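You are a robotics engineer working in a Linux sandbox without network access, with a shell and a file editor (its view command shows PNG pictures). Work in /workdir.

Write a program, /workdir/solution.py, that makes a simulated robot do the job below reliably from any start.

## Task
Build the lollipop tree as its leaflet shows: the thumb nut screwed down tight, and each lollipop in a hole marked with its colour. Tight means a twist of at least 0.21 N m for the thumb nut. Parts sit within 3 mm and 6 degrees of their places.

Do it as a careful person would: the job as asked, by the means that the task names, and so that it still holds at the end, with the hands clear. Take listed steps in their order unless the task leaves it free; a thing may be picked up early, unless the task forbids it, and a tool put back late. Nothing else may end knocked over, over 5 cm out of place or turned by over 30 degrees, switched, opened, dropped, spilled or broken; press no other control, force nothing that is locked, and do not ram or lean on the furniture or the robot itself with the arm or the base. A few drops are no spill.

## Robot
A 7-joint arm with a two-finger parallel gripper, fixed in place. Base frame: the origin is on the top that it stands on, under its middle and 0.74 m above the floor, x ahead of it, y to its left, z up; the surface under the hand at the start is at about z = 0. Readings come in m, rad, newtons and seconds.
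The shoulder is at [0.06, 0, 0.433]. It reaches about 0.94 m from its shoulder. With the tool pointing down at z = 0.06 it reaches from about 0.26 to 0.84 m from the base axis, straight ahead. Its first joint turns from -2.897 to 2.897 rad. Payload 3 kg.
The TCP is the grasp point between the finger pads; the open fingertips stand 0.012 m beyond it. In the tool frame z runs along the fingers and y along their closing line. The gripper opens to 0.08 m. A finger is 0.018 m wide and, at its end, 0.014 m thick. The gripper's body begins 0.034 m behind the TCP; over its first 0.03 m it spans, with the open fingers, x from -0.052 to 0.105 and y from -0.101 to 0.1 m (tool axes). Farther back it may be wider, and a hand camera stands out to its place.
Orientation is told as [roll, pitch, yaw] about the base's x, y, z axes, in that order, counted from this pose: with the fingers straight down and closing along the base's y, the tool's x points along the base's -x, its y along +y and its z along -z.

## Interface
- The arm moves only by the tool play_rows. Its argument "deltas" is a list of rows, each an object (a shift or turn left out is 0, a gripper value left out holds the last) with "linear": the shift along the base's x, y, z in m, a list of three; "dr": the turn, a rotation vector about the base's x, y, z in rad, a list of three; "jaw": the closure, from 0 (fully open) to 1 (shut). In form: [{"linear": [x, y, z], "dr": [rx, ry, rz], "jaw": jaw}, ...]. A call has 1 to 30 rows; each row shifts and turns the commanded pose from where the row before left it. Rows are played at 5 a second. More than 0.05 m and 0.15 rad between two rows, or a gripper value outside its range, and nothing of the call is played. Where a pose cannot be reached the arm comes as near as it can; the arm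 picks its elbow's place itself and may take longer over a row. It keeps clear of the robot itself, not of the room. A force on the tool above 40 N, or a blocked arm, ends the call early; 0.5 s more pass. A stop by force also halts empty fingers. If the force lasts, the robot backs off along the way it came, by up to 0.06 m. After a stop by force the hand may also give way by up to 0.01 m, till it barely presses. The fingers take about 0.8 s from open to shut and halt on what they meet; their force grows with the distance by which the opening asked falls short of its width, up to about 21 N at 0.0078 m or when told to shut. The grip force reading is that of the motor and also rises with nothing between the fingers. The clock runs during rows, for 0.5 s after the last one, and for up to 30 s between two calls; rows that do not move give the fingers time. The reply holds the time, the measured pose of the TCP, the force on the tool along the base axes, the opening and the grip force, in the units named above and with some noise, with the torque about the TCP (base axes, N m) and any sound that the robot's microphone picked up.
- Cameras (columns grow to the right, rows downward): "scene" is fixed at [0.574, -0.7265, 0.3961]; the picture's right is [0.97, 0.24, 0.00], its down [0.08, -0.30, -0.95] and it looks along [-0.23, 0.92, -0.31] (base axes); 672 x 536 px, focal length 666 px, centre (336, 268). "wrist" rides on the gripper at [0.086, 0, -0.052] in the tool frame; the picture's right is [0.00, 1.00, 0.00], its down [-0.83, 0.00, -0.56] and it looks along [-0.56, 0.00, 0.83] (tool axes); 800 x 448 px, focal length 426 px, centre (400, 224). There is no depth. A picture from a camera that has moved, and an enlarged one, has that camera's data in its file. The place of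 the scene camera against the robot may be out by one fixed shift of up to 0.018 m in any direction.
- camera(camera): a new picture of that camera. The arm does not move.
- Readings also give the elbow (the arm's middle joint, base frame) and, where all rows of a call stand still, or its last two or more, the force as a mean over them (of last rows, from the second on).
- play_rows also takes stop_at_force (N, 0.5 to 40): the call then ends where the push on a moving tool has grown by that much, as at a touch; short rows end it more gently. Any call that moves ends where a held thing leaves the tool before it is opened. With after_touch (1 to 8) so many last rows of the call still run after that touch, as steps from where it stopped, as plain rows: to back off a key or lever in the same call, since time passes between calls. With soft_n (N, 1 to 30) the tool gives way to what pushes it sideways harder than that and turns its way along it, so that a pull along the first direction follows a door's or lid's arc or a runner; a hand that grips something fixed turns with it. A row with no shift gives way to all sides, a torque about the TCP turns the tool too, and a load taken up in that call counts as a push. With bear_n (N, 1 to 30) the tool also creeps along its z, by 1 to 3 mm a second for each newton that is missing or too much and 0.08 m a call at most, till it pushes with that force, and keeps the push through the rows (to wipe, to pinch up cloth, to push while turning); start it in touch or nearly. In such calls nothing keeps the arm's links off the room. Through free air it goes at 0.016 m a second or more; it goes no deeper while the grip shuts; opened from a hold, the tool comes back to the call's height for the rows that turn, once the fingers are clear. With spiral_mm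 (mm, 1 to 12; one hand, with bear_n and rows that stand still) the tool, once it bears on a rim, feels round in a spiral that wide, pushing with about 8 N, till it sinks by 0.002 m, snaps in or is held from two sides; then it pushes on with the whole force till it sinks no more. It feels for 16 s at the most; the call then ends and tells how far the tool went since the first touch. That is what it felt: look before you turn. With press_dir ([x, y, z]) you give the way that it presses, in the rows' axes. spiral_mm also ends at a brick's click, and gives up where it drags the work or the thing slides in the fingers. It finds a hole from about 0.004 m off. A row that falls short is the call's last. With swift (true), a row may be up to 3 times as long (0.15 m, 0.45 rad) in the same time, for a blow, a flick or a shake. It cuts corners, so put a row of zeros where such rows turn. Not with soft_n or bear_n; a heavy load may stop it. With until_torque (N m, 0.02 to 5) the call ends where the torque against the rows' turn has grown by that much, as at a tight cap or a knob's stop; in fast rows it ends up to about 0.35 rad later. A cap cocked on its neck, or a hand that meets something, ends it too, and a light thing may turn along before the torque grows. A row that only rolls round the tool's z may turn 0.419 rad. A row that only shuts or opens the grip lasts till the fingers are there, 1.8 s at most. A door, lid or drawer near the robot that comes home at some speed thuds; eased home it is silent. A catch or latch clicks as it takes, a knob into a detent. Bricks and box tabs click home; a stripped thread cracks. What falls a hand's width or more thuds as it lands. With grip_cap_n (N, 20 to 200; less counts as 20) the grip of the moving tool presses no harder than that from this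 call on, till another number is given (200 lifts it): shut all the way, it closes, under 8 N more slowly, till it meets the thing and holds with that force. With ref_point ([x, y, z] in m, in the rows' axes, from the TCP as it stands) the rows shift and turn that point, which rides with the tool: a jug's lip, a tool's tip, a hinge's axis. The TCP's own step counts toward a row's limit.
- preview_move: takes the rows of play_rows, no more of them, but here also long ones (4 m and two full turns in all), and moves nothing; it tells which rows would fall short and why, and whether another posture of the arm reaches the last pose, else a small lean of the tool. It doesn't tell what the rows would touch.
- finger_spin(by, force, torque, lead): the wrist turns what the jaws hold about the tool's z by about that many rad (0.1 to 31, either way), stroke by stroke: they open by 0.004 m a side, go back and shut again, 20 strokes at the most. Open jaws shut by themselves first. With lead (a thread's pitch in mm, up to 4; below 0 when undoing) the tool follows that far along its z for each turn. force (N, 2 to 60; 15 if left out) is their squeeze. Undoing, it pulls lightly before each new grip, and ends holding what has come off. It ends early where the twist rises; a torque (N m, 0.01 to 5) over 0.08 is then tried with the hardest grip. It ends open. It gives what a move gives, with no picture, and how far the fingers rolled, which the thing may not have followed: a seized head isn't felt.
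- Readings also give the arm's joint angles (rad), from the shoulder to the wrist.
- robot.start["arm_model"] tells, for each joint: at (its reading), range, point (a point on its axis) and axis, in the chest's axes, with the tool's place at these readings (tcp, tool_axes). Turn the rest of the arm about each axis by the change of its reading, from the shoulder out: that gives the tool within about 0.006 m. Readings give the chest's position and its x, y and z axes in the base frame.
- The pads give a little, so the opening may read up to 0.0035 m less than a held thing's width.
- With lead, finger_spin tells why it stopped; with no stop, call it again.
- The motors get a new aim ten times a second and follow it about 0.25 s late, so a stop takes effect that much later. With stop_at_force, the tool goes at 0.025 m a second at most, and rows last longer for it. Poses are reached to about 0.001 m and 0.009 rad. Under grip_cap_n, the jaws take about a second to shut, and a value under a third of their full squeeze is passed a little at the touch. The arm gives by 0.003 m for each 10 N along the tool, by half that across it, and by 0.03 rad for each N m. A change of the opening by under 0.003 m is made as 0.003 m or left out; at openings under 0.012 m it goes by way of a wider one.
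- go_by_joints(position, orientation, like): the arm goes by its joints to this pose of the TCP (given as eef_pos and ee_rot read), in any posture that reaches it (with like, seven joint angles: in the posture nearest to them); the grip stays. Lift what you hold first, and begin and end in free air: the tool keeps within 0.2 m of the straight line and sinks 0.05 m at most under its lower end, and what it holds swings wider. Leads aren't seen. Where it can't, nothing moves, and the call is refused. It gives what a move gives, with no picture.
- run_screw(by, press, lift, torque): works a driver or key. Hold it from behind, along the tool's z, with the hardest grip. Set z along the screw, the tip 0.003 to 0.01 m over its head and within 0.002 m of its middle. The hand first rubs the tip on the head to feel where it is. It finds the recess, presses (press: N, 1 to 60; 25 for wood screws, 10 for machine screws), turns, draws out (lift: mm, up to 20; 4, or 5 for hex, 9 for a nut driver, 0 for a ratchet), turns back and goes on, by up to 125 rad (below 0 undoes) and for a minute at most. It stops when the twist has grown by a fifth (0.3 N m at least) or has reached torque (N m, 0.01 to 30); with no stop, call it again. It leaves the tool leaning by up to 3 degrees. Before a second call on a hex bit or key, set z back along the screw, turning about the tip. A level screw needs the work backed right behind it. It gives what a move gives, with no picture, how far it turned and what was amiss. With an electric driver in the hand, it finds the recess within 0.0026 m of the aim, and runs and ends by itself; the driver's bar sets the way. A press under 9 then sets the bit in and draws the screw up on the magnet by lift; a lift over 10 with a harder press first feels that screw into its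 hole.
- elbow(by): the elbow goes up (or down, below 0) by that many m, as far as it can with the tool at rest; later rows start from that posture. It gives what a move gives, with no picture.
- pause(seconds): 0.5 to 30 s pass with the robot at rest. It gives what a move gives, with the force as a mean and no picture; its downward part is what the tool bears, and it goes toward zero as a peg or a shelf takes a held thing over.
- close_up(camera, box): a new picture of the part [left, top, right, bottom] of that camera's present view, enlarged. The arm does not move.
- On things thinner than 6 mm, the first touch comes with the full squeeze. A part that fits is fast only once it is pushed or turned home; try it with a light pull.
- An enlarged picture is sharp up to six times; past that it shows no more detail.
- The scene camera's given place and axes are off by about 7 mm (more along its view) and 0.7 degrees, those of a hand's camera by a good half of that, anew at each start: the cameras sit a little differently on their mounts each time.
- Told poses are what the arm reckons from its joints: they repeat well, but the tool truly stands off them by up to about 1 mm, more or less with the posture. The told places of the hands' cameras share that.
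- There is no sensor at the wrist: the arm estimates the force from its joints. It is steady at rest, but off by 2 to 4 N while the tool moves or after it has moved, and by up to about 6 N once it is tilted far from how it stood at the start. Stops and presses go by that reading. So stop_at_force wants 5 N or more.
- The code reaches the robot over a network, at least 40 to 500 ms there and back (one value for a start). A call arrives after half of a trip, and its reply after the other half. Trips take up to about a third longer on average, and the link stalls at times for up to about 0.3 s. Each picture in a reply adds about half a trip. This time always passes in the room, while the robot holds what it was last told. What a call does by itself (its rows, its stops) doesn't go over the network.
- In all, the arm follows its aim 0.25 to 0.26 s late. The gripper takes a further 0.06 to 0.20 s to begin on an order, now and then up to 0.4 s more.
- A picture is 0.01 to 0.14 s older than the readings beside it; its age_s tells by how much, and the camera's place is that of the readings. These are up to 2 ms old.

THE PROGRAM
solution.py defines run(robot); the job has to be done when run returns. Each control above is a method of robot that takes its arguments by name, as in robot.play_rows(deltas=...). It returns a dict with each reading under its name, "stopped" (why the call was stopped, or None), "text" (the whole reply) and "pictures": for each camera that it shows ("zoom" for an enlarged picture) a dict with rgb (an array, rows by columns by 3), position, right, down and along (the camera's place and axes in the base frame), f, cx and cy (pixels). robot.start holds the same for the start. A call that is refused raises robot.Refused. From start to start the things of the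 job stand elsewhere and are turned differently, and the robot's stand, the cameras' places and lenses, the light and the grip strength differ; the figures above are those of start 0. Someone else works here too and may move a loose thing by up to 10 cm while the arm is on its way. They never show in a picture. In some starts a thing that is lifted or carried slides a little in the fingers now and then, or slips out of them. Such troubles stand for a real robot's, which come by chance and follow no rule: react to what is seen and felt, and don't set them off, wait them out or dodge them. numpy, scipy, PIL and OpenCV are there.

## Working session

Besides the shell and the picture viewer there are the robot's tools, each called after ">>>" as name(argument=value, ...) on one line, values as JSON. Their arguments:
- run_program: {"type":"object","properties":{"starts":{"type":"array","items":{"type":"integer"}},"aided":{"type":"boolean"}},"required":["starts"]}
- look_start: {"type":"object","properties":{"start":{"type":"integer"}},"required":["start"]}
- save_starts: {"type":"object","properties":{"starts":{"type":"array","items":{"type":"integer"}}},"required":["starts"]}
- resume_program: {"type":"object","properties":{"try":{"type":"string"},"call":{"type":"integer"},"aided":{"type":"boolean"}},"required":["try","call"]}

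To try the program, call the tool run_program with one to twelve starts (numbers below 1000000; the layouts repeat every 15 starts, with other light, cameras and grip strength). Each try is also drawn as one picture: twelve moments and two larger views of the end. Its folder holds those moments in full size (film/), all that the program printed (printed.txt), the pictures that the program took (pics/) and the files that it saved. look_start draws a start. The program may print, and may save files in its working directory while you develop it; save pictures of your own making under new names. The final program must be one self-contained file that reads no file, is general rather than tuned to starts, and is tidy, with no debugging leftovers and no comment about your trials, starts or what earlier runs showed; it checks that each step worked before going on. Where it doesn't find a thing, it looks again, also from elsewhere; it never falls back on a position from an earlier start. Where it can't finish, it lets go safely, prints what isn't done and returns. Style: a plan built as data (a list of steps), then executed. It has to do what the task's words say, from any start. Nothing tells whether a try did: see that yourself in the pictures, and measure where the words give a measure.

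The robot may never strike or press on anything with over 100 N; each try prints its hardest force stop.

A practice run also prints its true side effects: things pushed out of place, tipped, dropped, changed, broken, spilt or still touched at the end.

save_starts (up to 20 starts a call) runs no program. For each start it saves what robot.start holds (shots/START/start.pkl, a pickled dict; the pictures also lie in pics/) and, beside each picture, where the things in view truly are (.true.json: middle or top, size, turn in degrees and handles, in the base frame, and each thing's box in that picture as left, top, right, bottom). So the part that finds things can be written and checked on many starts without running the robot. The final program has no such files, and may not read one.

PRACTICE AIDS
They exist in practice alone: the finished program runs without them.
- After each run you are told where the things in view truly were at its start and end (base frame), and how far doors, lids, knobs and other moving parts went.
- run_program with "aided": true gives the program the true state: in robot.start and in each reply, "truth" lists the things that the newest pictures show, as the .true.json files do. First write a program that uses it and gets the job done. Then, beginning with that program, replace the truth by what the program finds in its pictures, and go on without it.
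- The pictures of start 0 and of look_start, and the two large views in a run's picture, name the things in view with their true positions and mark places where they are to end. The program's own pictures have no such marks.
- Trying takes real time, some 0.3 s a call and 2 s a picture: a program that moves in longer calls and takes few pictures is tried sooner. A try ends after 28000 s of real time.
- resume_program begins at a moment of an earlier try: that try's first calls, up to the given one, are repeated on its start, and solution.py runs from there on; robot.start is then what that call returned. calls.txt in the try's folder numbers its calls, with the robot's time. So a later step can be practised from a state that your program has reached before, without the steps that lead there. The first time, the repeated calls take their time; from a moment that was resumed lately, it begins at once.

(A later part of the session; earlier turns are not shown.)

```bash
cd /workdir; cat src/h_plan.py
```

```text
# ---------------------------------------------------------------- planning to take and to leave things

HANDY_COST, SPINNING_REACH = 3.5, 0.345


@dataclass(frozen=True)
class Holds:
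    """Ways to hold a thing: its places and axes in the tool's frame, and how much each is disliked."""
    places: np.ndarray
    axes: np.ndarray
    costs: np.ndarray
    width: float  # the opening that is read when it is held
    gaps: tuple  # openings for coming and going, the widest first

    def only(self, held):
        return replace(self, places=held.place[None], axes=held.axes[None], costs=np.zeros(1))


@dataclass
class Way:
    """Straight legs of the tool away from a pose, as the shifts to their corners, and the posture at their end."""
    shifts: np.ndarray
    q: np.ndarray


@dataclass(eq=False)
class Visit:
    """A pose in which the hand takes or leaves a thing, with its ways there when empty and when loaded."""
    thing: Thing
    holds: Holds
    place: np.ndarray
    axes: np.ndarray
    gap: float
    empty: Way
    loaded: Way
    cost: float

    @property
    def held(self):
        return self.thing.seen_from(self.place, self.axes)


def first(found):
    return next(iter(found), None)


def tool_poses(places, axes, held_places, held_axes):
    """Where the tool is when a thing that it holds so stands so."""
    tools = axes @ np.swapaxes(held_axes, -1, -2)
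    return places - (tools @ held_places[..., None])[..., 0], tools


def upright_holds(height, pitches, width, gaps):
    """Holds on a standing thing's axis at a height, with the hand leaning by the pitches, the first one liked best."""
    axes = np.swapaxes(ry(rad(pitches)) @ DOWN, 1, 2)
    return Holds(-height * axes[..., 2], axes, 2 * np.abs(rad(pitches) - rad(pitches[0])), width, gaps)


def tier_holds(kind, pitches=(57, 50, 64, 72, 40, 30)):
    return upright_holds(kind.height - 0.012, pitches, 2 * kind.hub + 0.0005, (0.06, 0.05))


def nut_holds(pitches=(0,)):
    return upright_holds(0.016, pitches, 0.0305, (0.052, 0.044, 0.039))


def turning_holds():
    """Holds on the nut's middle from any side of its axis; the nearer to its top, the better it can be stood up."""
    pitch, k = grid(rad(np.arange(-170, 181, 10)), np.arange(3))
    axes = np.swapaxes(ry(pitch) @ DOWN, 1, 2)
    offsets = np.array([(0, 0, 0.002), (-0.003, 0, 0.004), (0.003, 0, 0.004)])
    return replace(nut_holds(), places=offsets[k] - NUT_MIDDLE * axes[..., 2], axes=axes,
                   costs=3 * np.abs(pitch) + 0.3 * (k > 0))


def lying(colour, middle, way):
    """A lollipop that lies on the table with its stick pointing that way."""
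    slope = np.arccos((STICK_RADIUS - HEAD_HEIGHT) / STICK_REACH)
    return Lollipop(colour, middle + HEAD_HEIGHT * UP - 0.034 * heading(way), rz(way) @ ry(slope))


def candidates(things, holds, turns):
    """Tool poses for every thing, hold and turn about the thing's axis, with the thing's and the hold's number."""
    t, h, turn = grid(np.arange(len(things)), np.arange(len(holds.costs)), turns)
    places, axes = (np.array([getattr(thing, key) for thing in things]) for key in ("place", "axes"))
    return *tool_poses(places[t], axes[t] @ rz(turn), holds.places[h], holds.axes[h]), t, h


def lollipop_holds(pitches, skews, offsets, stations, width, gaps):
    """Holds by the stick's angles from the fingers, the grasped point's offset and its station along the stick."""
    pitch, skew, k, station = grid(rad(pitches), rad(skews), np.arange(len(offsets)), stations)
    axes, offset = ry(pitch) @ rx(skew), np.array(offsets)[k]
    costs = 1.5 * np.abs(skew) + (norm(offset * (1.5, 0, 1)) / 0.009) ** 2 + 10 * (station - stations[0])
    holds = Holds(offset - station[:, None] * axes[..., 2], axes, costs, width, gaps)
    shape = Lollipop("", np.zeros(3), np.eye(3)).shape()
    hands = tool_poses(np.zeros(3), np.eye(3), holds.places, axes)
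    free = (hand_clearance(shape, *hands, width + 0.003) > -0.001) & (hand_clearance(shape, *hands, gaps[-1]) > 0.0005)
    heights = hand_height(*candidates([lying("", np.zeros(3), 0.0)], holds, spins(15))[:2], gaps[-1])
    free &= heights.reshape(len(costs), -1).max(1) > -0.006
    return Holds(holds.places[free], axes[free], costs[free], width, gaps)


POST_HOLDS = upright_holds(0.128, (0, 15, 30), POST_SIDE, (0.04,))
ROCKING_HOLD = Holds(np.zeros((1, 3)), np.eye(3)[None], np.zeros(1), 0.032, (0.032,))
HEAD_OFFSETS = (0, 0, 0), (0, 0, 0.003), (-0.003, 0, 0.005), (0, 0, 0.007)
HEAD_GRIP = 0.0256, (0.042, 0.036, 0.032)
PLAIN_HOLDS = lollipop_holds([39, 29, 49], [0], HEAD_OFFSETS[2:3], [0.0], *HEAD_GRIP)
PLANTING_HOLDS = lollipop_holds(np.arange(24, 57, 5.0), np.arange(-24, 25, 12), HEAD_OFFSETS, [0.0], *HEAD_GRIP)
SHIFTING_HOLDS = (
    lollipop_holds(np.arange(-165, 180, 15), np.arange(-45, 46, 15), HEAD_OFFSETS[1:], [0.0], *HEAD_GRIP),
    lollipop_holds(np.arange(-165, 180, 15), [-75, -65, -55, -45, 45, 55, 65, 75],
                   [(x, 0, z) for x in (-0.0055, -0.003, 0, 0.003, 0.0055) for z in (0.005, 0.0075, 0.009)],
                   [0.0], *HEAD_GRIP),
    lollipop_holds(np.r_[-150:-29:15, 30:151:15], [0], [(0, 0, z) for z in (0.003, 0.006, 0.0075, 0.009)],
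                   [0.04, 0.05, 0.06, 0.068], 0.003, (0.022, 0.013)),
)


def fitting_holds(camera, thing):
    """The holds with which a thing is built in; of a lollipop the camera has to see the whole stick."""
    if not isinstance(thing, Lollipop):
        return tier_holds(thing.kind) if isinstance(thing, Tier) else nut_holds()
    border = camera.border(PLANTING_HOLDS.places + STICK_REACH * PLANTING_HOLDS.axes[..., 2])
    costs = PLANTING_HOLDS.costs + np.where(border > 25, np.maximum(0, 1 - border / 80) ** 2, np.inf)
    return replace(PLANTING_HOLDS, costs=costs)


def shifting_holds(thing):
    """The families of holds with which a thing can be moved over the table."""
    if isinstance(thing, Lollipop):
        return SHIFTING_HOLDS
    if isinstance(thing, Tier):
        return [tier_holds(thing.kind, (30, 0, 15, 45, 60, 72))]
    return [nut_holds((0, 15, 30, 45, -15, -30)) if thing.upright else turning_holds()]


def rate_poses(room, places, axes, costs, gap, least, near=None, most=2000):
    """The costs of tool poses with tightness and awkwardness added (infinite: impossible), and their postures."""
    height, postures = hand_height(places, axes, gap), np.zeros((len(places), 7))
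    costs = costs + np.where(height > 0.0003, 0.6 * np.maximum(0, 1 - height / 0.003) ** 2, np.inf)
    k = np.flatnonzero(np.isfinite(costs))
    if len(k):
        middle = places[k].mean(0)
        gaps = hand_clearance((room + OWN_BODY).around(middle, 0.21 + norm(places[k] - middle).max()),
                              places[k], axes[k], gap)
        costs[k] += np.where(gaps > least, 2 * np.maximum(0, 1 - gaps / 0.012) ** 2, np.inf)
    order = np.argsort(costs)[:np.isfinite(costs).sum()]
    costs[order[most:]] = np.inf
    for k in np.array_split(order[:most], len(order[:most]) // 400 + 1):
        postures[k], effort = best_postures(room, places[k], axes[k], near)
        costs[k] += effort
    return costs, postures


def likeness(places, axes, place, turn):
    """1 for tool poses that are the same as the given one, falling to 0 as they differ."""
    return np.exp(-(norm(places - place) / 0.03) ** 2 - 2 * (3 - (axes * turn).sum((1, 2))))


def legs_away(axes, loaded, rise):
    """Ways out from a pose, the plainest first."""
    back = -axes[:, 2]
    backing = [[0.07 * back], [0.07 * back, 0.07 * UP], [0.03 * back, 0.1 * UP], [0.13 * back]]
    rising = [[0.08 * UP], [0.15 * UP]]
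    aside = [[length * heading(bearing(back) + turn), *then] for then in ([0.1 * UP], []) for length in (0.05, 0.12)
             for turn in rad([0, 45, -45, 90, -90, 135, -135, 180])]
    if rise:
        return [[rise * UP] + legs for legs in [[], [0.04 * UP]] + backing + rising + aside]
    return ((rising + backing if loaded else backing + rising)
            + [[start] + legs for legs in aside for start in (0.032 * UP, 0.008 * UP, 0.035 * back)])


def find_way(room, q, gap, load=None, rise=0.0):
    """A way out from a posture on which nothing gets tighter than it is there."""
    place, axes = tool_pose(q)
    near = (room + OWN_BODY).around(place, 0.45)

    def gaps_at(shifts):
        poses = place + shifts, np.broadcast_to(axes, (len(shifts), 3, 3))
        found = np.minimum(hand_clearance(near, *poses, gap), 4 * hand_height(*poses, gap))
        return np.column_stack([found] + ([] if load is None else [load_clearance(near, *poses, load)]))

    needed = np.minimum(gaps_at(np.zeros((1, 3))), 0.005) - 0.001
    if rise:
        needed[:, 1:][needed[:, 1:] < 0] = -1  # what is threaded on or stuck in something
    for legs in legs_away(axes, load is not None, rise):
        corners = np.cumsum([np.zeros(3)] + legs, 0)
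        between = np.vstack([np.linspace(a, b, int(norm(b - a) / 0.007) + 2) for a, b in pairwise(corners)])
        if (gaps_at(corners[-1:]).min() > 0.016
                and all((gaps_at(part) > needed).all() for part in (between[2::5], between))):
            path = track(q, place + corners[1:], axes)
            if (path is not None and np.min(arm_clearance(room, path)) > 0
                    and joint_room(path).min() > min(joint_room(q), 0.07) - 0.008):
                return Way(corners, path[-1])
    return None


def visits(bench, room, things, holds, turns, dislike=None, least=0.0015, rise=0.0):
    """Visits at which the hand holds one of the things where it stands or is to stand, the best first."""
    places, axes, t, h = candidates(things, holds, turns)
    costs = holds.costs[h] + (0 if dislike is None else dislike(places, axes, t))
    for setback in bench.setbacks:
        costs = costs + 3 * likeness(places, axes, setback.place, setback.axes) + (norm(places - setback.place) < 0.02)
    costs, postures = rate_poses(room, places, axes, costs, holds.gaps[-1], least, bench.arm.q, most=600)
    for _ in range(10):
        k = costs.argmin()
        if np.isinf(costs[k]):
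            return
        thing, pose = things[t[k]], (places[k:k + 1], axes[k:k + 1])
        rooms = [min(hand_clearance(room + OWN_BODY, *pose, gap)[0], 4 * hand_height(*pose, gap)[0], 0.004)
                 for gap in holds.gaps]
        gap = holds.gaps[np.argmax(np.array(rooms) > rooms[-1] - 0.0004)]
        load = thing.seen_from(places[k], axes[k]).shape().balls
        loaded = find_way(room, postures[k], holds.width, load, rise)
        empty = loaded and find_way(room + thing.shape(), postures[k], gap)
        if empty:
            yield Visit(thing, holds, places[k], axes[k], gap, empty, loaded, costs[k])
        costs += 2 * likeness(places, axes, places[k], axes[k])
        costs[k] = np.inf


def tiers_on(foot):
    return [Tier(name, at_height(foot.place, kind.seat), foot.axes) for name, kind in TIERS.items()]


def grown_tree(foot):
    """The room that the tree will take when it is finished."""
    return sum((tier.shape() for tier in tiers_on(foot)),
               Shape(drums=[foot.drum(0.088, 0.06, 0.134), foot.drum(0.052, 0.1, 0.194)]))


def drawing_out(bench, thing):
    """How far a thing has to go straight up before it is free."""
    if isinstance(thing, Lollipop):
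        return 0.045 * (thing.stick[2] < -0.95)
    return (STUD_TOP + 0.03 - thing.place[2]) * (thing.place[2] > 0.03 and bench.on_post(thing))


def picks(bench, room, thing, holds, least=0.0015, dislike=None):
    return visits(bench, room, [thing], holds, spins(10), dislike, least, drawing_out(bench, thing))


def fittings(bench, room, targets, holds, turns, dislike=None):
    return visits(bench, room, targets, holds, turns, dislike, 0.001, drawing_out(bench, targets[0]))


def fit_for(room, target, holds, turns):
    """The holds, each with the cost added of bringing the thing to its target with it."""
    places, axes, _, h = candidates([target], holds, turns)
    costs = rate_poses(room, places, axes, holds.costs[h], holds.gaps[-1], 0.003)[0]
    return replace(holds, costs=costs.reshape(len(holds.costs), -1).min(1))


def resting_places(bench, thing):
    """Poses for the thing on free parts of the table from which it is easy to take again, and their costs."""
    place, yaw = bench.leaflet
    tall = sum(map(grown_tree, bench.named("foot")), leaflet_shape(place, yaw) + STAND)
    room = sum(map(grown_tree, bench.named("foot")), bench.room(thing))
    spots = np.column_stack(grid(np.arange(-0.42, 0.46, 0.025), np.arange(-0.46, -0.07, 0.025), [0]))
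    spots = place + spots @ rz(yaw).T
    free = (room + STAND).distance(spots + HEAD_HEIGHT * UP) - thing.radius
    costs = (np.where(free > 0.005, 4 * np.maximum(0, 1 - free / 0.09) ** 2, np.inf) + 4 * np.abs(norm(spots) - 0.52)
             + 6 * np.maximum(0, 1 - tall.solid_distance(spots + 0.07 * UP) / 0.2) ** 2 + norm(spots - bench.arm.place))
    things, prices = [], []
    for _ in range(6):
        spot = spots[costs.argmin()]
        if isinstance(thing, Lollipop):
            things += [lying(thing.name, spot, way) for way in spins(30)]
        else:
            things += [replace(thing, place=spot, axes=np.eye(3))]
        prices += [costs.min()] * (len(things) - len(prices))
        costs[norm(spots - spot) < 0.1] = np.inf
    holds = PLAIN_HOLDS if isinstance(thing, Lollipop) else fitting_holds(bench.camera, thing)
    places, axes, _, _ = candidates(things, holds, [np.pi] if isinstance(thing, Lollipop) else spins(30))
    retaking = rate_poses(room, places, axes, 0.0, holds.gaps[0], 0.008)[0].reshape(len(things), -1)
    return things, prices + np.minimum(np.sort(retaking)[:, 1], 6)


def ways_to_leave(thing):
    """Poses in which a thing may be let go on its resting place, each with how much it is disliked."""
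    if isinstance(thing, Lollipop):
        return [(thing.shifted(lift * UP), 150 * lift) for lift in (0.001, 0.004, 0.008)]
    if isinstance(thing, Nut):
        return [(nut, 0.07 * lean) for lean in (0, 20, 60, 90, 105) for nut in thing.leaning([lean])]
    return [(thing, 0.0)]


def layings(bench, held, holds, places=None):
    """Visits at which the held thing can be put down."""
    ways = [(way, cost + dislike) for thing, cost in zip(*places or resting_places(bench, held))
            for way, dislike in ways_to_leave(thing)]
    things, costs = zip(*ways)
    return visits(bench, bench.room(), things, holds.only(held), spins(15),
                  lambda places, axes, t: np.array(costs)[t], least=0.005)


def standing_in(bench, colour):
    """A lollipop as it is to stand in each free hole of the colour, those nearest the robot first."""
    holes = [tier.holes()[k][1] for (tier, k), taken in zip(bench.holes(colour), bench.planted(colour)) if not taken]
    return [standing(colour, hole) for hole in sorted(holes, key=norm)]


def plantings(bench, targets, holds):
    """Visits at which a lollipop is planted, liked less for a later target and where the tree hides the stick."""
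    room = bench.room()

    def dislike(places, axes, t):
        eyes = places + axes @ bench.camera.seat + 0.025 * UP
        tips = np.array([target.tip + 0.025 * UP for target in targets])[t]
        lines = np.concatenate([np.linspace(tips + rise * UP, eyes, 12) for rise in (0.0, 0.015, 0.03)])
        return 2.0 * t + 2.5 * (room.around(targets[0].place, 0.35).distance(lines).min(0) < 0.004)

    return fittings(bench, room, targets, holds, spins(7.5), dislike)


def cheapest(found):
    return min(filter(None, found), key=lambda visit: visit.cost, default=None)


def pick_for_planting(bench, colour):
    """The best visit to a loose lollipop that gives a hold with which it can go into a hole, or None."""
    for target in standing_in(bench, colour):
        holds = fit_for(bench.room(), target, fitting_holds(bench.camera, target), spins(15))
        spare = holds.costs.min()
        offers = [pick for lollipop in bench.loose(colour)
                  for pick in islice(picks(bench, bench.room(lollipop), lollipop, holds), 3) if pick.cost < spare + 4.5]
        for pick in sorted(offers, key=lambda pick: pick.cost):
            if first(plantings(bench, [target], holds.only(pick.held))):
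                return pick
    return None


def pick_for_post(bench, thing, target, turns, dislike=None):
    """A visit to a tier or the nut that gives a hold with which it can go on the post, or None."""
    room, holds = bench.room(thing), fitting_holds(bench.camera, thing)
    return first(pick for pick in picks(bench, room, thing, fit_for(room, target, holds, spins(15)), dislike=dislike)
                 if first(fittings(bench, room, [target], holds.only(pick.held), turns)))


def pick_for_shifting(bench, thing, room, least):
    """A visit to the thing that gives a hold with which it can be laid down in a better place, or None."""
    found = [pick for holds in shifting_holds(thing) for pick in islice(picks(bench, room, thing, holds, least), 5)]
    places = resting_places(bench, thing) if found else None
    return first(pick for pick in sorted(found, key=lambda pick: pick.cost)
                 if first(layings(bench, pick.held, pick.holds, places)))


def crowding(bench):
    """The parts so near the foot that the tree would keep the hand from them."""
    foot = bench.find("foot")
    parts = bench.loose(*LOLLIPOP_COLOURS) + bench.named("nut") + bench.named("small tier")
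    room = bench.room(*parts, *bench.named("large tier")) + grown_tree(foot)
    return [part for part in parts if norm((part.place - foot.place)[:2]) < 0.22
            and not first(picks(bench, room, part, fitting_holds(bench.camera, part), 0.003))]


def site_cost(bench, foot):
    """How hard the hardest step of building on this foot would be; near the shoulder the nut is hard to spin."""
    tiers, worst = tiers_on(foot), HANDY_COST + (SPINNING_REACH - norm((foot.place - SHOULDER)[:2])) / 0.005
    room = sum((part.shape() for part in (foot, *tiers)), leaflet_shape(*bench.leaflet))
    for colour in LOLLIPOP_COLOURS:
        for hole in sorted((hole for tier in tiers for mark, hole in tier.holes() if mark == colour), key=norm):
            lollipop = standing(colour, hole)
            visit = first(fittings(bench, room, [lollipop], PLAIN_HOLDS, spins(15)))
            worst, room = max(worst, visit.cost if visit else 20.0), room + lollipop.shape()
    return worst


def better_site(bench):
    """The foot slid clear of the robot's stand and the leaflet, if some hole is hard to reach where it is."""
    foot = bench.find("foot")
    now = site_cost(bench, foot)
    if now < HANDY_COST:
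        return None
    reach, way = grid(np.arange(0, 0.15, 0.02), spins(15))
    paths = np.linspace(foot.place, foot.place + reach[:, None] * heading(way), 12)
    gaps = bench.room(foot).distance(paths + HEAD_HEIGHT * UP).min(0)
    from_stand, from_leaflet = (shape.solid_distance(paths[-1] + 0.08 * UP)
                                for shape in (STAND, leaflet_shape(*bench.leaflet)))
    from_shoulder = norm((paths[-1] - SHOULDER)[:, :2])
    cramped = (np.maximum(0, 0.3 - from_stand) ** 2 + 2 * np.maximum(0, 0.21 - from_leaflet) ** 2
               + 4 * np.maximum(0, SPINNING_REACH + 0.02 - from_shoulder) ** 2 + 0.05 * reach ** 2)
    spot = paths[-1, np.where(gaps > min(gaps[0] - 0.001, FOOT_RADIUS + 0.008), cramped, np.inf).argmin()]
    costs = {Foot("foot", spot, rz(foot.yaw + turn)): abs(turn) for turn in rad([0, 15, -15, 30, -30, 45])}
    costs = {site: cost + site_cost(bench, site) for site, cost in costs.items()}
    return min(costs, key=costs.get) if min(costs.values()) < now - 1 else None
```

```bash
cd /workdir; cat src/i_hand.py
```

```text
# ---------------------------------------------------------------- taking and leaving things

EMPTY_GAP = 0.0012


@contextmanager
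def trying(bench, visit):
    """Notes the visit as a setback if it ends in trouble, so that another one is chosen next time."""
    try:
        yield
    except Trouble:
        bench.setbacks.append(visit)
        raise


def come_in(bench, way, place, axes, short=0.0):
    """Feels its way in from the end of a way to a pose, or to a little short of it."""
    arm, bench.way_out = bench.arm, place + way.shifts
    goal = place + short * unit(way.shifts[1])
    for _ in range(2):
        corners = bench.way_out[1:1 + present_leg(bench)][::-1]
        if not arm.move(np.vstack([corners, goal]), axes, stop_at_force=8) or norm(arm.place - goal) < 0.003:
            return
    raise Trouble("the hand met something on its way in")


def present_leg(bench):
    away, lengths = norm(bench.way_out - bench.arm.place), norm(np.diff(bench.way_out, axis=0))
    return int(np.argmin(away[:-1] + away[1:] - lengths))


def withdraw(bench, **options):
    if bench.way_out is not None:
        if bench.arm.move(bench.way_out[1 + present_leg(bench):], step=0.02, **options):
            raise Trouble("the hand was stopped on its way out")
        bench.way_out = None


def approach(bench, visit):
    """Brings the open fingers round a thing after a last look at it, and returns the thing as seen."""
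    bench.arm.grip(visit.gap)
    bench.travel(visit.empty.q)
    seen = bench.look_again(visit.thing, bench.picture())
    come_in(bench, visit.empty, *tool_poses(seen.place, seen.axes, visit.held.place, visit.held.axes))
    return seen


def take(bench, visit):
    with trying(bench, visit):
        arm, seen = bench.arm, approach(bench, visit)
        arm.grip(0)
        if arm.gap < EMPTY_GAP or abs(arm.gap - visit.holds.width) > 0.004:
            arm.grip(visit.gap)
            raise Trouble(f"the fingers did not get the {seen.title}")
        held = seen.seen_from(arm.place, arm.axes)
        bench.held, bench.holds = held.shifted((visit.held.place - held.place) * (0, 1, 0)), visit.holds
        bench.things.remove(visit.thing)
        bench.way_out = arm.aim[0] + visit.loaded.shifts
        withdraw(bench, **({"stop_at_force": 10} if isinstance(seen, (Tier, Nut)) and bench.on_post(seen) else {}))
        check_hold(bench)


def check_hold(bench):
    if bench.arm.gap < max(EMPTY_GAP, bench.holds.width - 0.005):
        raise Trouble(f"the {bench.held.title} slipped in the fingers")


def travel_to(bench, offers, what):
    """Carries the held thing to the start of the way in of the first visit that it can get to, and returns that."""
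    for visit in islice(offers, 4):
        with suppress(NoWay):
            bench.travel(visit.loaded.q)
            return visit
    raise NoWay(f"there is no way to {what}")


def carry(bench, offers):
    visit = travel_to(bench, offers, f"fit the {bench.held.title}")
    check_hold(bench)
    bench.held = visit.held
    return visit


def press_down(bench, place, step, force):
    """Goes down to a little below the place or to a touch, and tells how far above the place the tool stopped."""
    arm = bench.arm
    arm.move(at_height(arm.aim[0], place[2] - 0.006), step=step, stop_at_force=force)
    check_hold(bench)
    return arm.place[2] - place[2]


def let_go(bench, visit, thing):
    bench.arm.grip(visit.gap)
    bench.held = None
    bench.things.append(thing)
    bench.way_out = bench.arm.aim[0] + visit.empty.shifts
    withdraw(bench)


def put_down(bench):
    """Puts the held thing on a free part of the table, and returns it."""
    visit = travel_to(bench, layings(bench, bench.held, bench.holds), f"put the {bench.held.title} down")
    with suppress(Trouble):
        come_in(bench, visit.loaded, visit.place, visit.axes)
    thing = bench.held.moved(visit.place, visit.axes) if isinstance(bench.held, Tier) else visit.thing
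    if isinstance(thing, Lollipop):
        thing = replace(thing, place=at_height(thing.place, HEAD_HEIGHT))
    let_go(bench, visit, thing)
    return thing


def shift(bench, visit):
    """Moves a thing to where it is easy to take."""
    take(bench, visit)
    thing = put_down(bench)
    seen = bench.look_again(thing, bench.picture(), reaches=WIDE)
    thing.place, thing.axes = seen.place, seen.axes
    if isinstance(thing, Nut):
        bench.inspect_nut(thing)


def pick_of_neighbour(bench, things):
    """A visit by which a lollipop that keeps the hand from one of the things can be shifted, or None."""
    loose = bench.loose(*LOLLIPOP_COLOURS)
    for thing in things:
        visit = pick_for_shifting(bench, thing, bench.room(thing, *loose), 0.001)
        if visit:
            places = visit.place + np.vstack([np.linspace(0, way.shifts[1], 6) for way in (visit.empty, visit.loaded)])
            poses, load = (places, np.broadcast_to(visit.axes, (12, 3, 3))), visit.held.shape().balls
            gaps = {other: min(hand_clearance(other.shape(), *poses, visit.gap).min(),
                               (other.shape().distance(carried(*poses, load[:, :3])) - load[:, 3]).min())
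                    for other in loose if other is not thing}
            for other in sorted((other for other in gaps if gaps[other] < 0.02), key=gaps.get):
                pick = pick_for_shifting(bench, other, bench.room(other), 0.0005)
                if pick:
                    return pick
    return None


def make_room_for(bench, things):
    """Shifts one of the things, or a lollipop that is in their way, to where it is easy to take."""
    def pick_of_one(least, *ignored):
        return cheapest(pick_for_shifting(bench, thing, bench.room(thing, *ignored), least) for thing in things)

    shift(bench, need(pick_of_one(0.0015) or pick_of_neighbour(bench, things) or pick_of_one(-0.0005)
                      or pick_of_one(-0.0005, *bench.loose(*LOLLIPOP_COLOURS)), f"take the {things[0].title}"))


def empty_hand(bench):
    """Backs the hand out and puts down what it holds; what sticks on the post is let go there."""
    arm = bench.arm
    if bench.held is not None and bench.on_post(bench.held.moved(arm.place, arm.axes)):
        try:
            withdraw(bench, stop_at_force=10)
        except Trouble:
            arm.grip(bench.holds.gaps[-1])
            bench.held = None
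    with suppress(Trouble):
        withdraw(bench)
    bench.way_out = None
    if bench.held is not None and arm.gap > EMPTY_GAP and not isinstance(bench.held, Foot):
        with suppress(NoWay):
            put_down(bench)
    abandon(bench)


def take_stock(bench):
    """Gets the hand clear and empty, and looks at everything."""
    arm = bench.arm
    empty_hand(bench)
    for rise in (0.16, 0.1, 0.05) if arm.place[2] < 0.2 else ():
        path = track(arm.q, [arm.place + rise * UP], arm.axes)
        gaps = None if path is None else clearance(bench.room(), path, arm.gap)
        if path is not None and gaps.min() > min(gaps[0], 0.01) - 0.001:
            arm.move(arm.aim[0] + rise * UP)
            break
    bench.survey()
    for nut in bench.named("nut"):
        if not bench.on_post(nut):
            bench.inspect_nut(nut)
    bench.known, bench.checked, bench.post_measured = True, True, False


def abandon(bench):
    """Sets down what is still in the hand, straight below, and lifts the hand clear."""
    arm, held, bench.held = bench.arm, bench.held, None
    if held is not None and arm.gap > EMPTY_GAP:
        arm.move(at_height(arm.aim[0], 0.0), stop_at_force=6)
        arm.grip(bench.holds.gaps[0])
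        arm.move(arm.aim[0] + 0.15 * UP)
```

```bash
cd /workdir; cat src/j_steps.py; cat solution.py
```

```text
# ---------------------------------------------------------------- the steps

STROKE, SEATING_TWIST = 2.6, 0.15
TIGHTENING_TWISTS = 0.3, 0.3, 0.3, 0.26, 0.26, 0.23, 0.23  # the lower ones are for when something slips at the higher
ROCKING = 0.0095, -0.006, 0.0095, -0.006, 0.0
HOLE_CAPTURE = 0.0013  # how far off a hole's middle a tip still slips in


def rock(bench, lollipop, way):
    """Rocks the head of a standing lollipop to and fro along a way, between open fingers."""
    arm, facing = bench.arm, replace(lollipop, axes=rz(bearing(way)) @ DOWN)
    offers = fittings(bench, bench.room(lollipop), [facing], ROCKING_HOLD, rad([90, -90]))
    visit = need(first(offers), "reach the lollipop")
    arm.grip(visit.gap)
    bench.travel(visit.empty.q)
    come_in(bench, visit.empty, visit.place, visit.axes)
    arm.move(visit.place + np.outer(ROCKING, unit(way)), step=0.0032)
    withdraw(bench)
    bench.known = False


def empty_block(bench):
    """Draws a lollipop out of its block; if it is jammed at the edge of its hole, rocks it loose instead."""
    lollipop, block = first(bench.in_blocks().items())
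    views = bench.look_closely(lollipop, lollipop.place + 0.04 * lollipop.stick, 0.06)
    seen, way = find_stance(need(views, "look at the block"), lollipop, block)
    lollipop.place, lollipop.axes = seen.place, seen.axes
    if norm(way) > 0.002:
        return rock(bench, lollipop, way)
    make_room_for(bench, [lollipop])


def measure_post(bench):
    """Looks down on the post for its exact place and the heading of its flats."""
    foot = bench.find("foot")
    distance, azimuth, tilt, roll = grid([0.15, 0.19, 0.25], spins(45), rad([0, 6, 12]), spins(20))
    distance, azimuth, tilt, roll = (a[(tilt > 0) | (azimuth == 0)] for a in (distance, azimuth, tilt, roll))
    view = bench.look_at(foot.place + POST_SHOULDER * UP, distance, azimuth, tilt, roll, 8 * distance + 8 * tilt)
    seen = bench.look_again(foot, view, reaches=WIDE)
    post = find_post(bench.zoom(view, seen.world(circle(0.016, POST_SHOULDER))), seen)
    foot.place, foot.axes, bench.post_measured = post.place, post.axes, True


def slide_foot(bench, site):
    """Moves the foot by its post, just clear of the table."""
    arm, foot, lift = bench.arm, bench.find("foot"), 0.008 * UP
    room = bench.room(foot)
    for visit in visits(bench, room, [foot.taken_as(Post)], POST_HOLDS, spins(90)):
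        place, axes = tool_poses(site.place, site.axes, visit.held.place, visit.held.axes)
        above = settle(visit.empty.q, place + visit.empty.shifts[-1], axes)
        path = None if above is None else track(above, [place], axes)
        if path is not None and clearance(room, path, visit.gap).min() > 0.01:
            take(bench, replace(visit, thing=foot, loaded=replace(visit.loaded, shifts=np.array([0 * lift, lift]))))
            arm.move(place + lift, axes, step=0.012)
            arm.move(arm.aim[0] - 1.2 * lift, stop_at_force=8)
            foot, bench.post_measured = bench.held.moved(arm.place, arm.axes), False
            return let_go(bench, visit, Foot("foot", at_height(foot.place, 0), rz(foot.yaw)))
    raise NoWay("there is no way to slide the foot")


def clear_site(bench):
    """Shifts a part from beside the foot, as long as there is one that the tree would keep the hand from."""
    parts = crowding(bench)
    if parts:
        return make_room_for(bench, parts)
    bench.cleared_at = bench.find("foot").place


def place_foot(bench):
    """Slides the foot to where the hand can reach all the holes, unless it stands so."""
    measure_post(bench)
    site = better_site(bench)
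    if site:
        return slide_foot(bench, site)
    bench.handy_at = bench.find("foot").place


def foot_stayed(bench, place):
    """Whether the foot still stands at the place, or has been built on."""
    built_on = bench.screwed_down or any(map(bench.on_post, bench.named("large tier")))
    return built_on or (place is not None and any(norm(foot.place - place) < 0.01 for foot in bench.named("foot")))


def measure_held_tier(bench):
    view = bench.picture()
    tier = fit(bench.held.moved(*view.hand), [view], ANYHOW, WIDE, (0.002, 0.04))
    if not confirmed(tier, [view]):
        raise Trouble(f"the {tier.name} is askew in the fingers")
    bench.held = fit(tier.taken_as(WholeTier), [view], ANYHOW, FINE, (0.001, 0.02)).taken_as(Tier).seen_from(*view.hand)


def feel_for_post(bench):
    bench.arm.play([{}] * 5, bear_n=10, spiral_mm=4, press_dir=[0, 0, -1])


def lower_tier(bench, visit, seat):
    """Threads the held tier on the post and lowers it to its seat."""
    measure_held_tier(bench)
    place, axes = tool_poses(seat.place, seat.axes, bench.held.place, bench.held.axes)
    come_in(bench, visit.loaded, place, axes, short=STUD_TOP + 0.006 - seat.place[2])
    for attempt in range(4):
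        above = press_down(bench, place, 0.004, 10)
        if above < 0.003:
            break
        if attempt % 2:
            feel_for_post(bench)
    if abs(above) > 0.004:
        raise Trouble(f"the {seat.name} did not slide down to its seat")


def mount_tier(bench, name):
    if not bench.post_measured and not bench.mounted("large tier") and not bench.on_post(bench.find(name)):
        measure_post(bench)
    tier, foot = bench.find(name), bench.find("foot")
    seat = Tier(name, at_height(foot.place, tier.kind.seat), foot.axes)
    pick = pick_for_post(bench, tier, seat, spins(90),
                         lambda places, axes, _: 0.6 * np.abs(wrap(bearing(axes[..., 2]) - tier.yaw, np.pi / 2)))
    if pick is None:
        return make_room_for(bench, [tier])
    take(bench, pick)
    with trying(bench, pick):
        measure_held_tier(bench)
        visit = carry(bench, fittings(bench, bench.room(), [seat], bench.holds.only(bench.held), spins(90)))
        with trying(bench, visit):
            lower_tier(bench, visit, seat)
    let_go(bench, visit, seat)
    bench.follow_tree(seat, bench.picture())


def wound_wrist(places, axes, _):
    """How much a hand that points down is disliked for a last joint that is not wound back for a stroke."""
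    wrist = bearing(places - SHOULDER) - bearing(-axes[..., 0])
    return 3 * np.maximum(0, np.abs(wrap(wrist - (JOINT_LOW[6] + JOINT_HIGH[6] - STROKE) / 2)) - 0.4)


def set_nut_on_stud(bench, pick, seat):
    take(bench, pick)
    visit = carry(bench, fittings(bench, bench.room(), [seat], bench.holds.only(bench.held), spins(10), wound_wrist))
    axis = bench.follow_tree(bench.find("small tier"), bench.picture()).place
    place, axes = tool_poses(at_height(axis, NUT_SEAT), seat.axes, bench.held.place, bench.held.axes)
    come_in(bench, visit.loaded, place, axes, short=STUD_TOP + 0.006 - NUT_SEAT)
    if press_down(bench, place, 0.002, 6) > THREAD_LENGTH + 0.003:
        feel_for_post(bench)
    offset = bench.arm.place - place
    if abs(offset[2] - THREAD_LENGTH) > 0.003 or norm(offset[:2]) > 0.0025:
        raise Trouble("the nut did not settle on the stud")
    bench.held = None
    bench.things.append(replace(seat, place=at_height(axis, NUT_SEAT)))
    return visit


def twist_nut(arm, wound_back, by, force, torque):
    """Turns the nut in strokes from a pose of the hand, and tells whether the twist rose to the torque."""
    wound = (turn_between(arm.aim[1], wound_back)[2] + 0.8) % (2 * np.pi) - 0.8
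    for axes in (rz(-wound / 2) @ wound_back, wound_back):
        arm.move(arm.aim[0], axes)
    try:
        reply = arm.call("finger_spin", by=by, force=force, torque=torque, lead=THREAD_PITCH_MM)
    finally:
        arm.aim = arm.place, arm.axes
        arm.grip(nut_holds().gaps[1])
    if reply["finger_gap"] < EMPTY_GAP:
        raise Trouble("the nut is not between the fingers")
    return "torque" in (reply["stopped"] or "")


def spin_nut(bench):
    """Runs the nut down, tightens it with the hardest grip, and tells whether it was twice felt to be tight."""
    twist = partial(twist_nut, bench.arm, bench.arm.aim[1])
    seated = any(twist(6 * STROKE, 15, SEATING_TWIST) for _ in range(6))
    tight = 2 in accumulate(int(twist(STROKE / 2, 60, torque)) for torque in TIGHTENING_TWISTS)
    bench.way_out = bench.arm.place + np.array([0 * UP, 0.06 * UP])
    withdraw(bench)
    return seated and tight


def check_nut_seated(bench):
    """Finds the tree under the hand, which may have turned with the nut, and measures the nut's height."""
    view, tier, nut = bench.picture(), bench.find("large tier"), bench.find("nut")
    guesses = [Tier(tier.name, at_height(bench.arm.place, tier.kind.seat), rz(tier.yaw - turn))
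               for turn in rad(np.arange(0, 90, 3))]
    bench.move_tree(tier, max(guesses, key=lambda guess: support(guess, view, reach=0.004)[0]))
    for name in TIERS:
        bench.follow_tree(bench.find(name), view)
    nut.place = at_height(nut.place, NUT_SEAT)
    if bench.look_again(nut, view, (2,), WIDE).place[2] > NUT_SEAT + 0.0025:
        raise Trouble("the nut did not come down to its seat")


def screw_nut(bench):
    nut = bench.find("nut")
    seat = Nut("nut", at_height(bench.find("foot").place, NUT_SEAT), np.eye(3))
    if bench.on_post(nut):
        visit = need(first(picks(bench, bench.room(nut), nut, nut_holds(), dislike=wound_wrist)), "reach the nut")
        approach(bench, visit)
    elif pick := nut.upright and pick_for_post(bench, nut, seat, spins(10)):
        visit = set_nut_on_stud(bench, pick, seat)
    else:
        return make_room_for(bench, [nut])
    with trying(bench, visit):
        tight = spin_nut(bench)
    check_nut_seated(bench)
    bench.screwed_down, bench.nut_tight = True, tight


def hover_over_hole(bench, colour):
    """Holds the lollipop upright with its tip just over a free hole, and returns the visit and a picture from there."""
    for _ in range(3):
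        withdraw(bench)
        visit = carry(bench, plantings(bench, standing_in(bench, colour), bench.holds.only(bench.held)))
        with trying(bench, visit):
            views = [bench.picture()]
            come_in(bench, visit.loaded, visit.place, visit.axes, short=HOLE_DEPTH + 0.01)
        views.append(bench.picture())
        bench.held = find_held_lollipop(views, visit.held)
        if norm(bench.held.stick - visit.held.stick) < 0.06 and norm(bench.held.place - visit.held.place) < 0.003:
            break
    return visit, views[-1]


def put_tip_in(bench, hole):
    """Lowers the stick into the hole and tells whether it went in; after a miss, tries the likeliest spot left."""
    arm = bench.arm

    def tip():
        return bench.held.moved(arm.place, arm.axes).tip

    along, across = grid(np.arange(-0.008, 0.0081, 0.0004), np.arange(-0.004, 0.0041, 0.0004))
    sight = arm.axes @ (bench.held.tip - bench.camera.seat)
    spots = hole + np.column_stack([along, across, 0 * along]) @ rz(bearing(sight)).T
    odds = (1 + (along / 0.003) ** 2 + (across / 0.0014) ** 2) ** -2
    caught = np.exp(-(norm(spots[:, None] - spots) / HOLE_CAPTURE) ** 4)
    for _ in range(10):
        spot = spots[(caught @ odds).argmax()]
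        for height in (0.007, 0.005, 0.0035):
            if arm.move(arm.aim[0] + spot + height * UP - tip(), step=0.004):
                return False
            if norm((spot - tip())[:2]) < 0.0005:
                break
        if press_down(bench, arm.place + (hole - tip() - HOLE_DEPTH)[2] * UP, 0.0015, 10) < HOLE_DEPTH / 2:
            return True
        odds = odds * (1 - 0.85 * caught[norm(spots - tip()).argmin()])
        arm.move(arm.aim[0] + 0.008 * UP)
    return False


def stand_in_hole(bench, colour):
    """Puts the held lollipop into a free hole of its colour, and returns the visit and the hole."""
    for _ in range(2):
        visit, view = hover_over_hole(bench, colour)
        tier, k = min(bench.holes(colour), key=lambda hole: norm(hole[0].holes()[hole[1]][1] - visit.thing.tip))
        hole = bench.follow_tree(tier, view).holes()[k][1]
        if put_tip_in(bench, hole):
            return visit, hole
        bench.setbacks.append(visit)
    raise Trouble(f"the {bench.held.title} did not find its hole")


def plant_lollipop(bench, colour):
    if not bench.loose(colour) or not standing_in(bench, colour):
        raise Trouble(f"no {colour} lollipop or no hole for it was found")
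    pick = pick_for_planting(bench, colour)
    if pick is None:
        return make_room_for(bench, bench.loose(colour))
    take(bench, pick)
    with trying(bench, pick):
        bench.held = find_held_lollipop([bench.picture()], bench.held)
        visit, hole = stand_in_hole(bench, colour)
    lollipop = standing(colour, hole)
    let_go(bench, visit, lollipop)
    bench.look_again(lollipop.taken_as(WrappedHead), bench.picture(), FREE, WIDE)


def planted_enough(bench, colour, count):
    return sum(map(bool, bench.planted(colour))) >= count


# ---------------------------------------------------------------- the plan

@dataclass(frozen=True)
class Step:
    goal: str
    act: Callable
    done: Callable
    vital: bool = True  # whether the later steps depend on it
    patience: int = 18  # each try uses up one, and a trouble two more


PLAN = [
    Step("the parts found", take_stock, lambda bench: bench.known, patience=60),
    Step("the lollipops out of the blocks", empty_block, lambda bench: not bench.in_blocks(), vital=False),
    Step("room round the foot", clear_site, lambda bench: foot_stayed(bench, bench.cleared_at), vital=False),
    Step("the foot within reach", place_foot, lambda bench: foot_stayed(bench, bench.handy_at), vital=False,
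         patience=9),
    *(Step(f"the {name} on the post", partial(mount_tier, name=name), partial(Bench.mounted, name=name))
      for name in TIERS),
    Step("the thumb nut screwed down", screw_nut, lambda bench: bench.screwed_down, patience=30),
    Step("the thumb nut tight", screw_nut, lambda bench: bench.nut_tight, vital=False, patience=4),
    *(Step(f"{colour} lollipop {count} in its hole", partial(plant_lollipop, colour=colour),
           partial(planted_enough, colour=colour, count=count), vital=False)
      for colour in LOLLIPOP_COLOURS for count in (1, 2, 3, 4)),
    Step("the tree looked over", take_stock, lambda bench: bench.checked),
]


def next_step(bench, spent):
    """The first step that is not done and is still worth a try, or None."""
    for step in PLAN:
        if not step.done(bench):
            if spent[step] < step.patience:
                return step
            if step.vital:
                return None
    return None


def run(robot):
    bench, spent = Bench(robot), Counter()
    while step := next_step(bench, spent):
        spent[step] += 1
        bench.checked = False
        try:
            step.act(bench)
        except (Trouble, ValueError, IndexError, cv2.error) as trouble:  # a fit can fail on too poor a picture
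            print(f"{step.goal}: {trouble}; looking again")
            spent[step] += 2
            bench.known = False
    with suppress(Trouble):
        abandon(bench)
    undone = [step.goal for step in PLAN if not step.done(bench)]
    print("Not done: " + "; ".join(undone) if undone else "The tree is built.")
import sys; sys.path.insert(0,'/workdir/dev')
import trace_ as T
def run(robot): T.run(robot,limit=1500)
```

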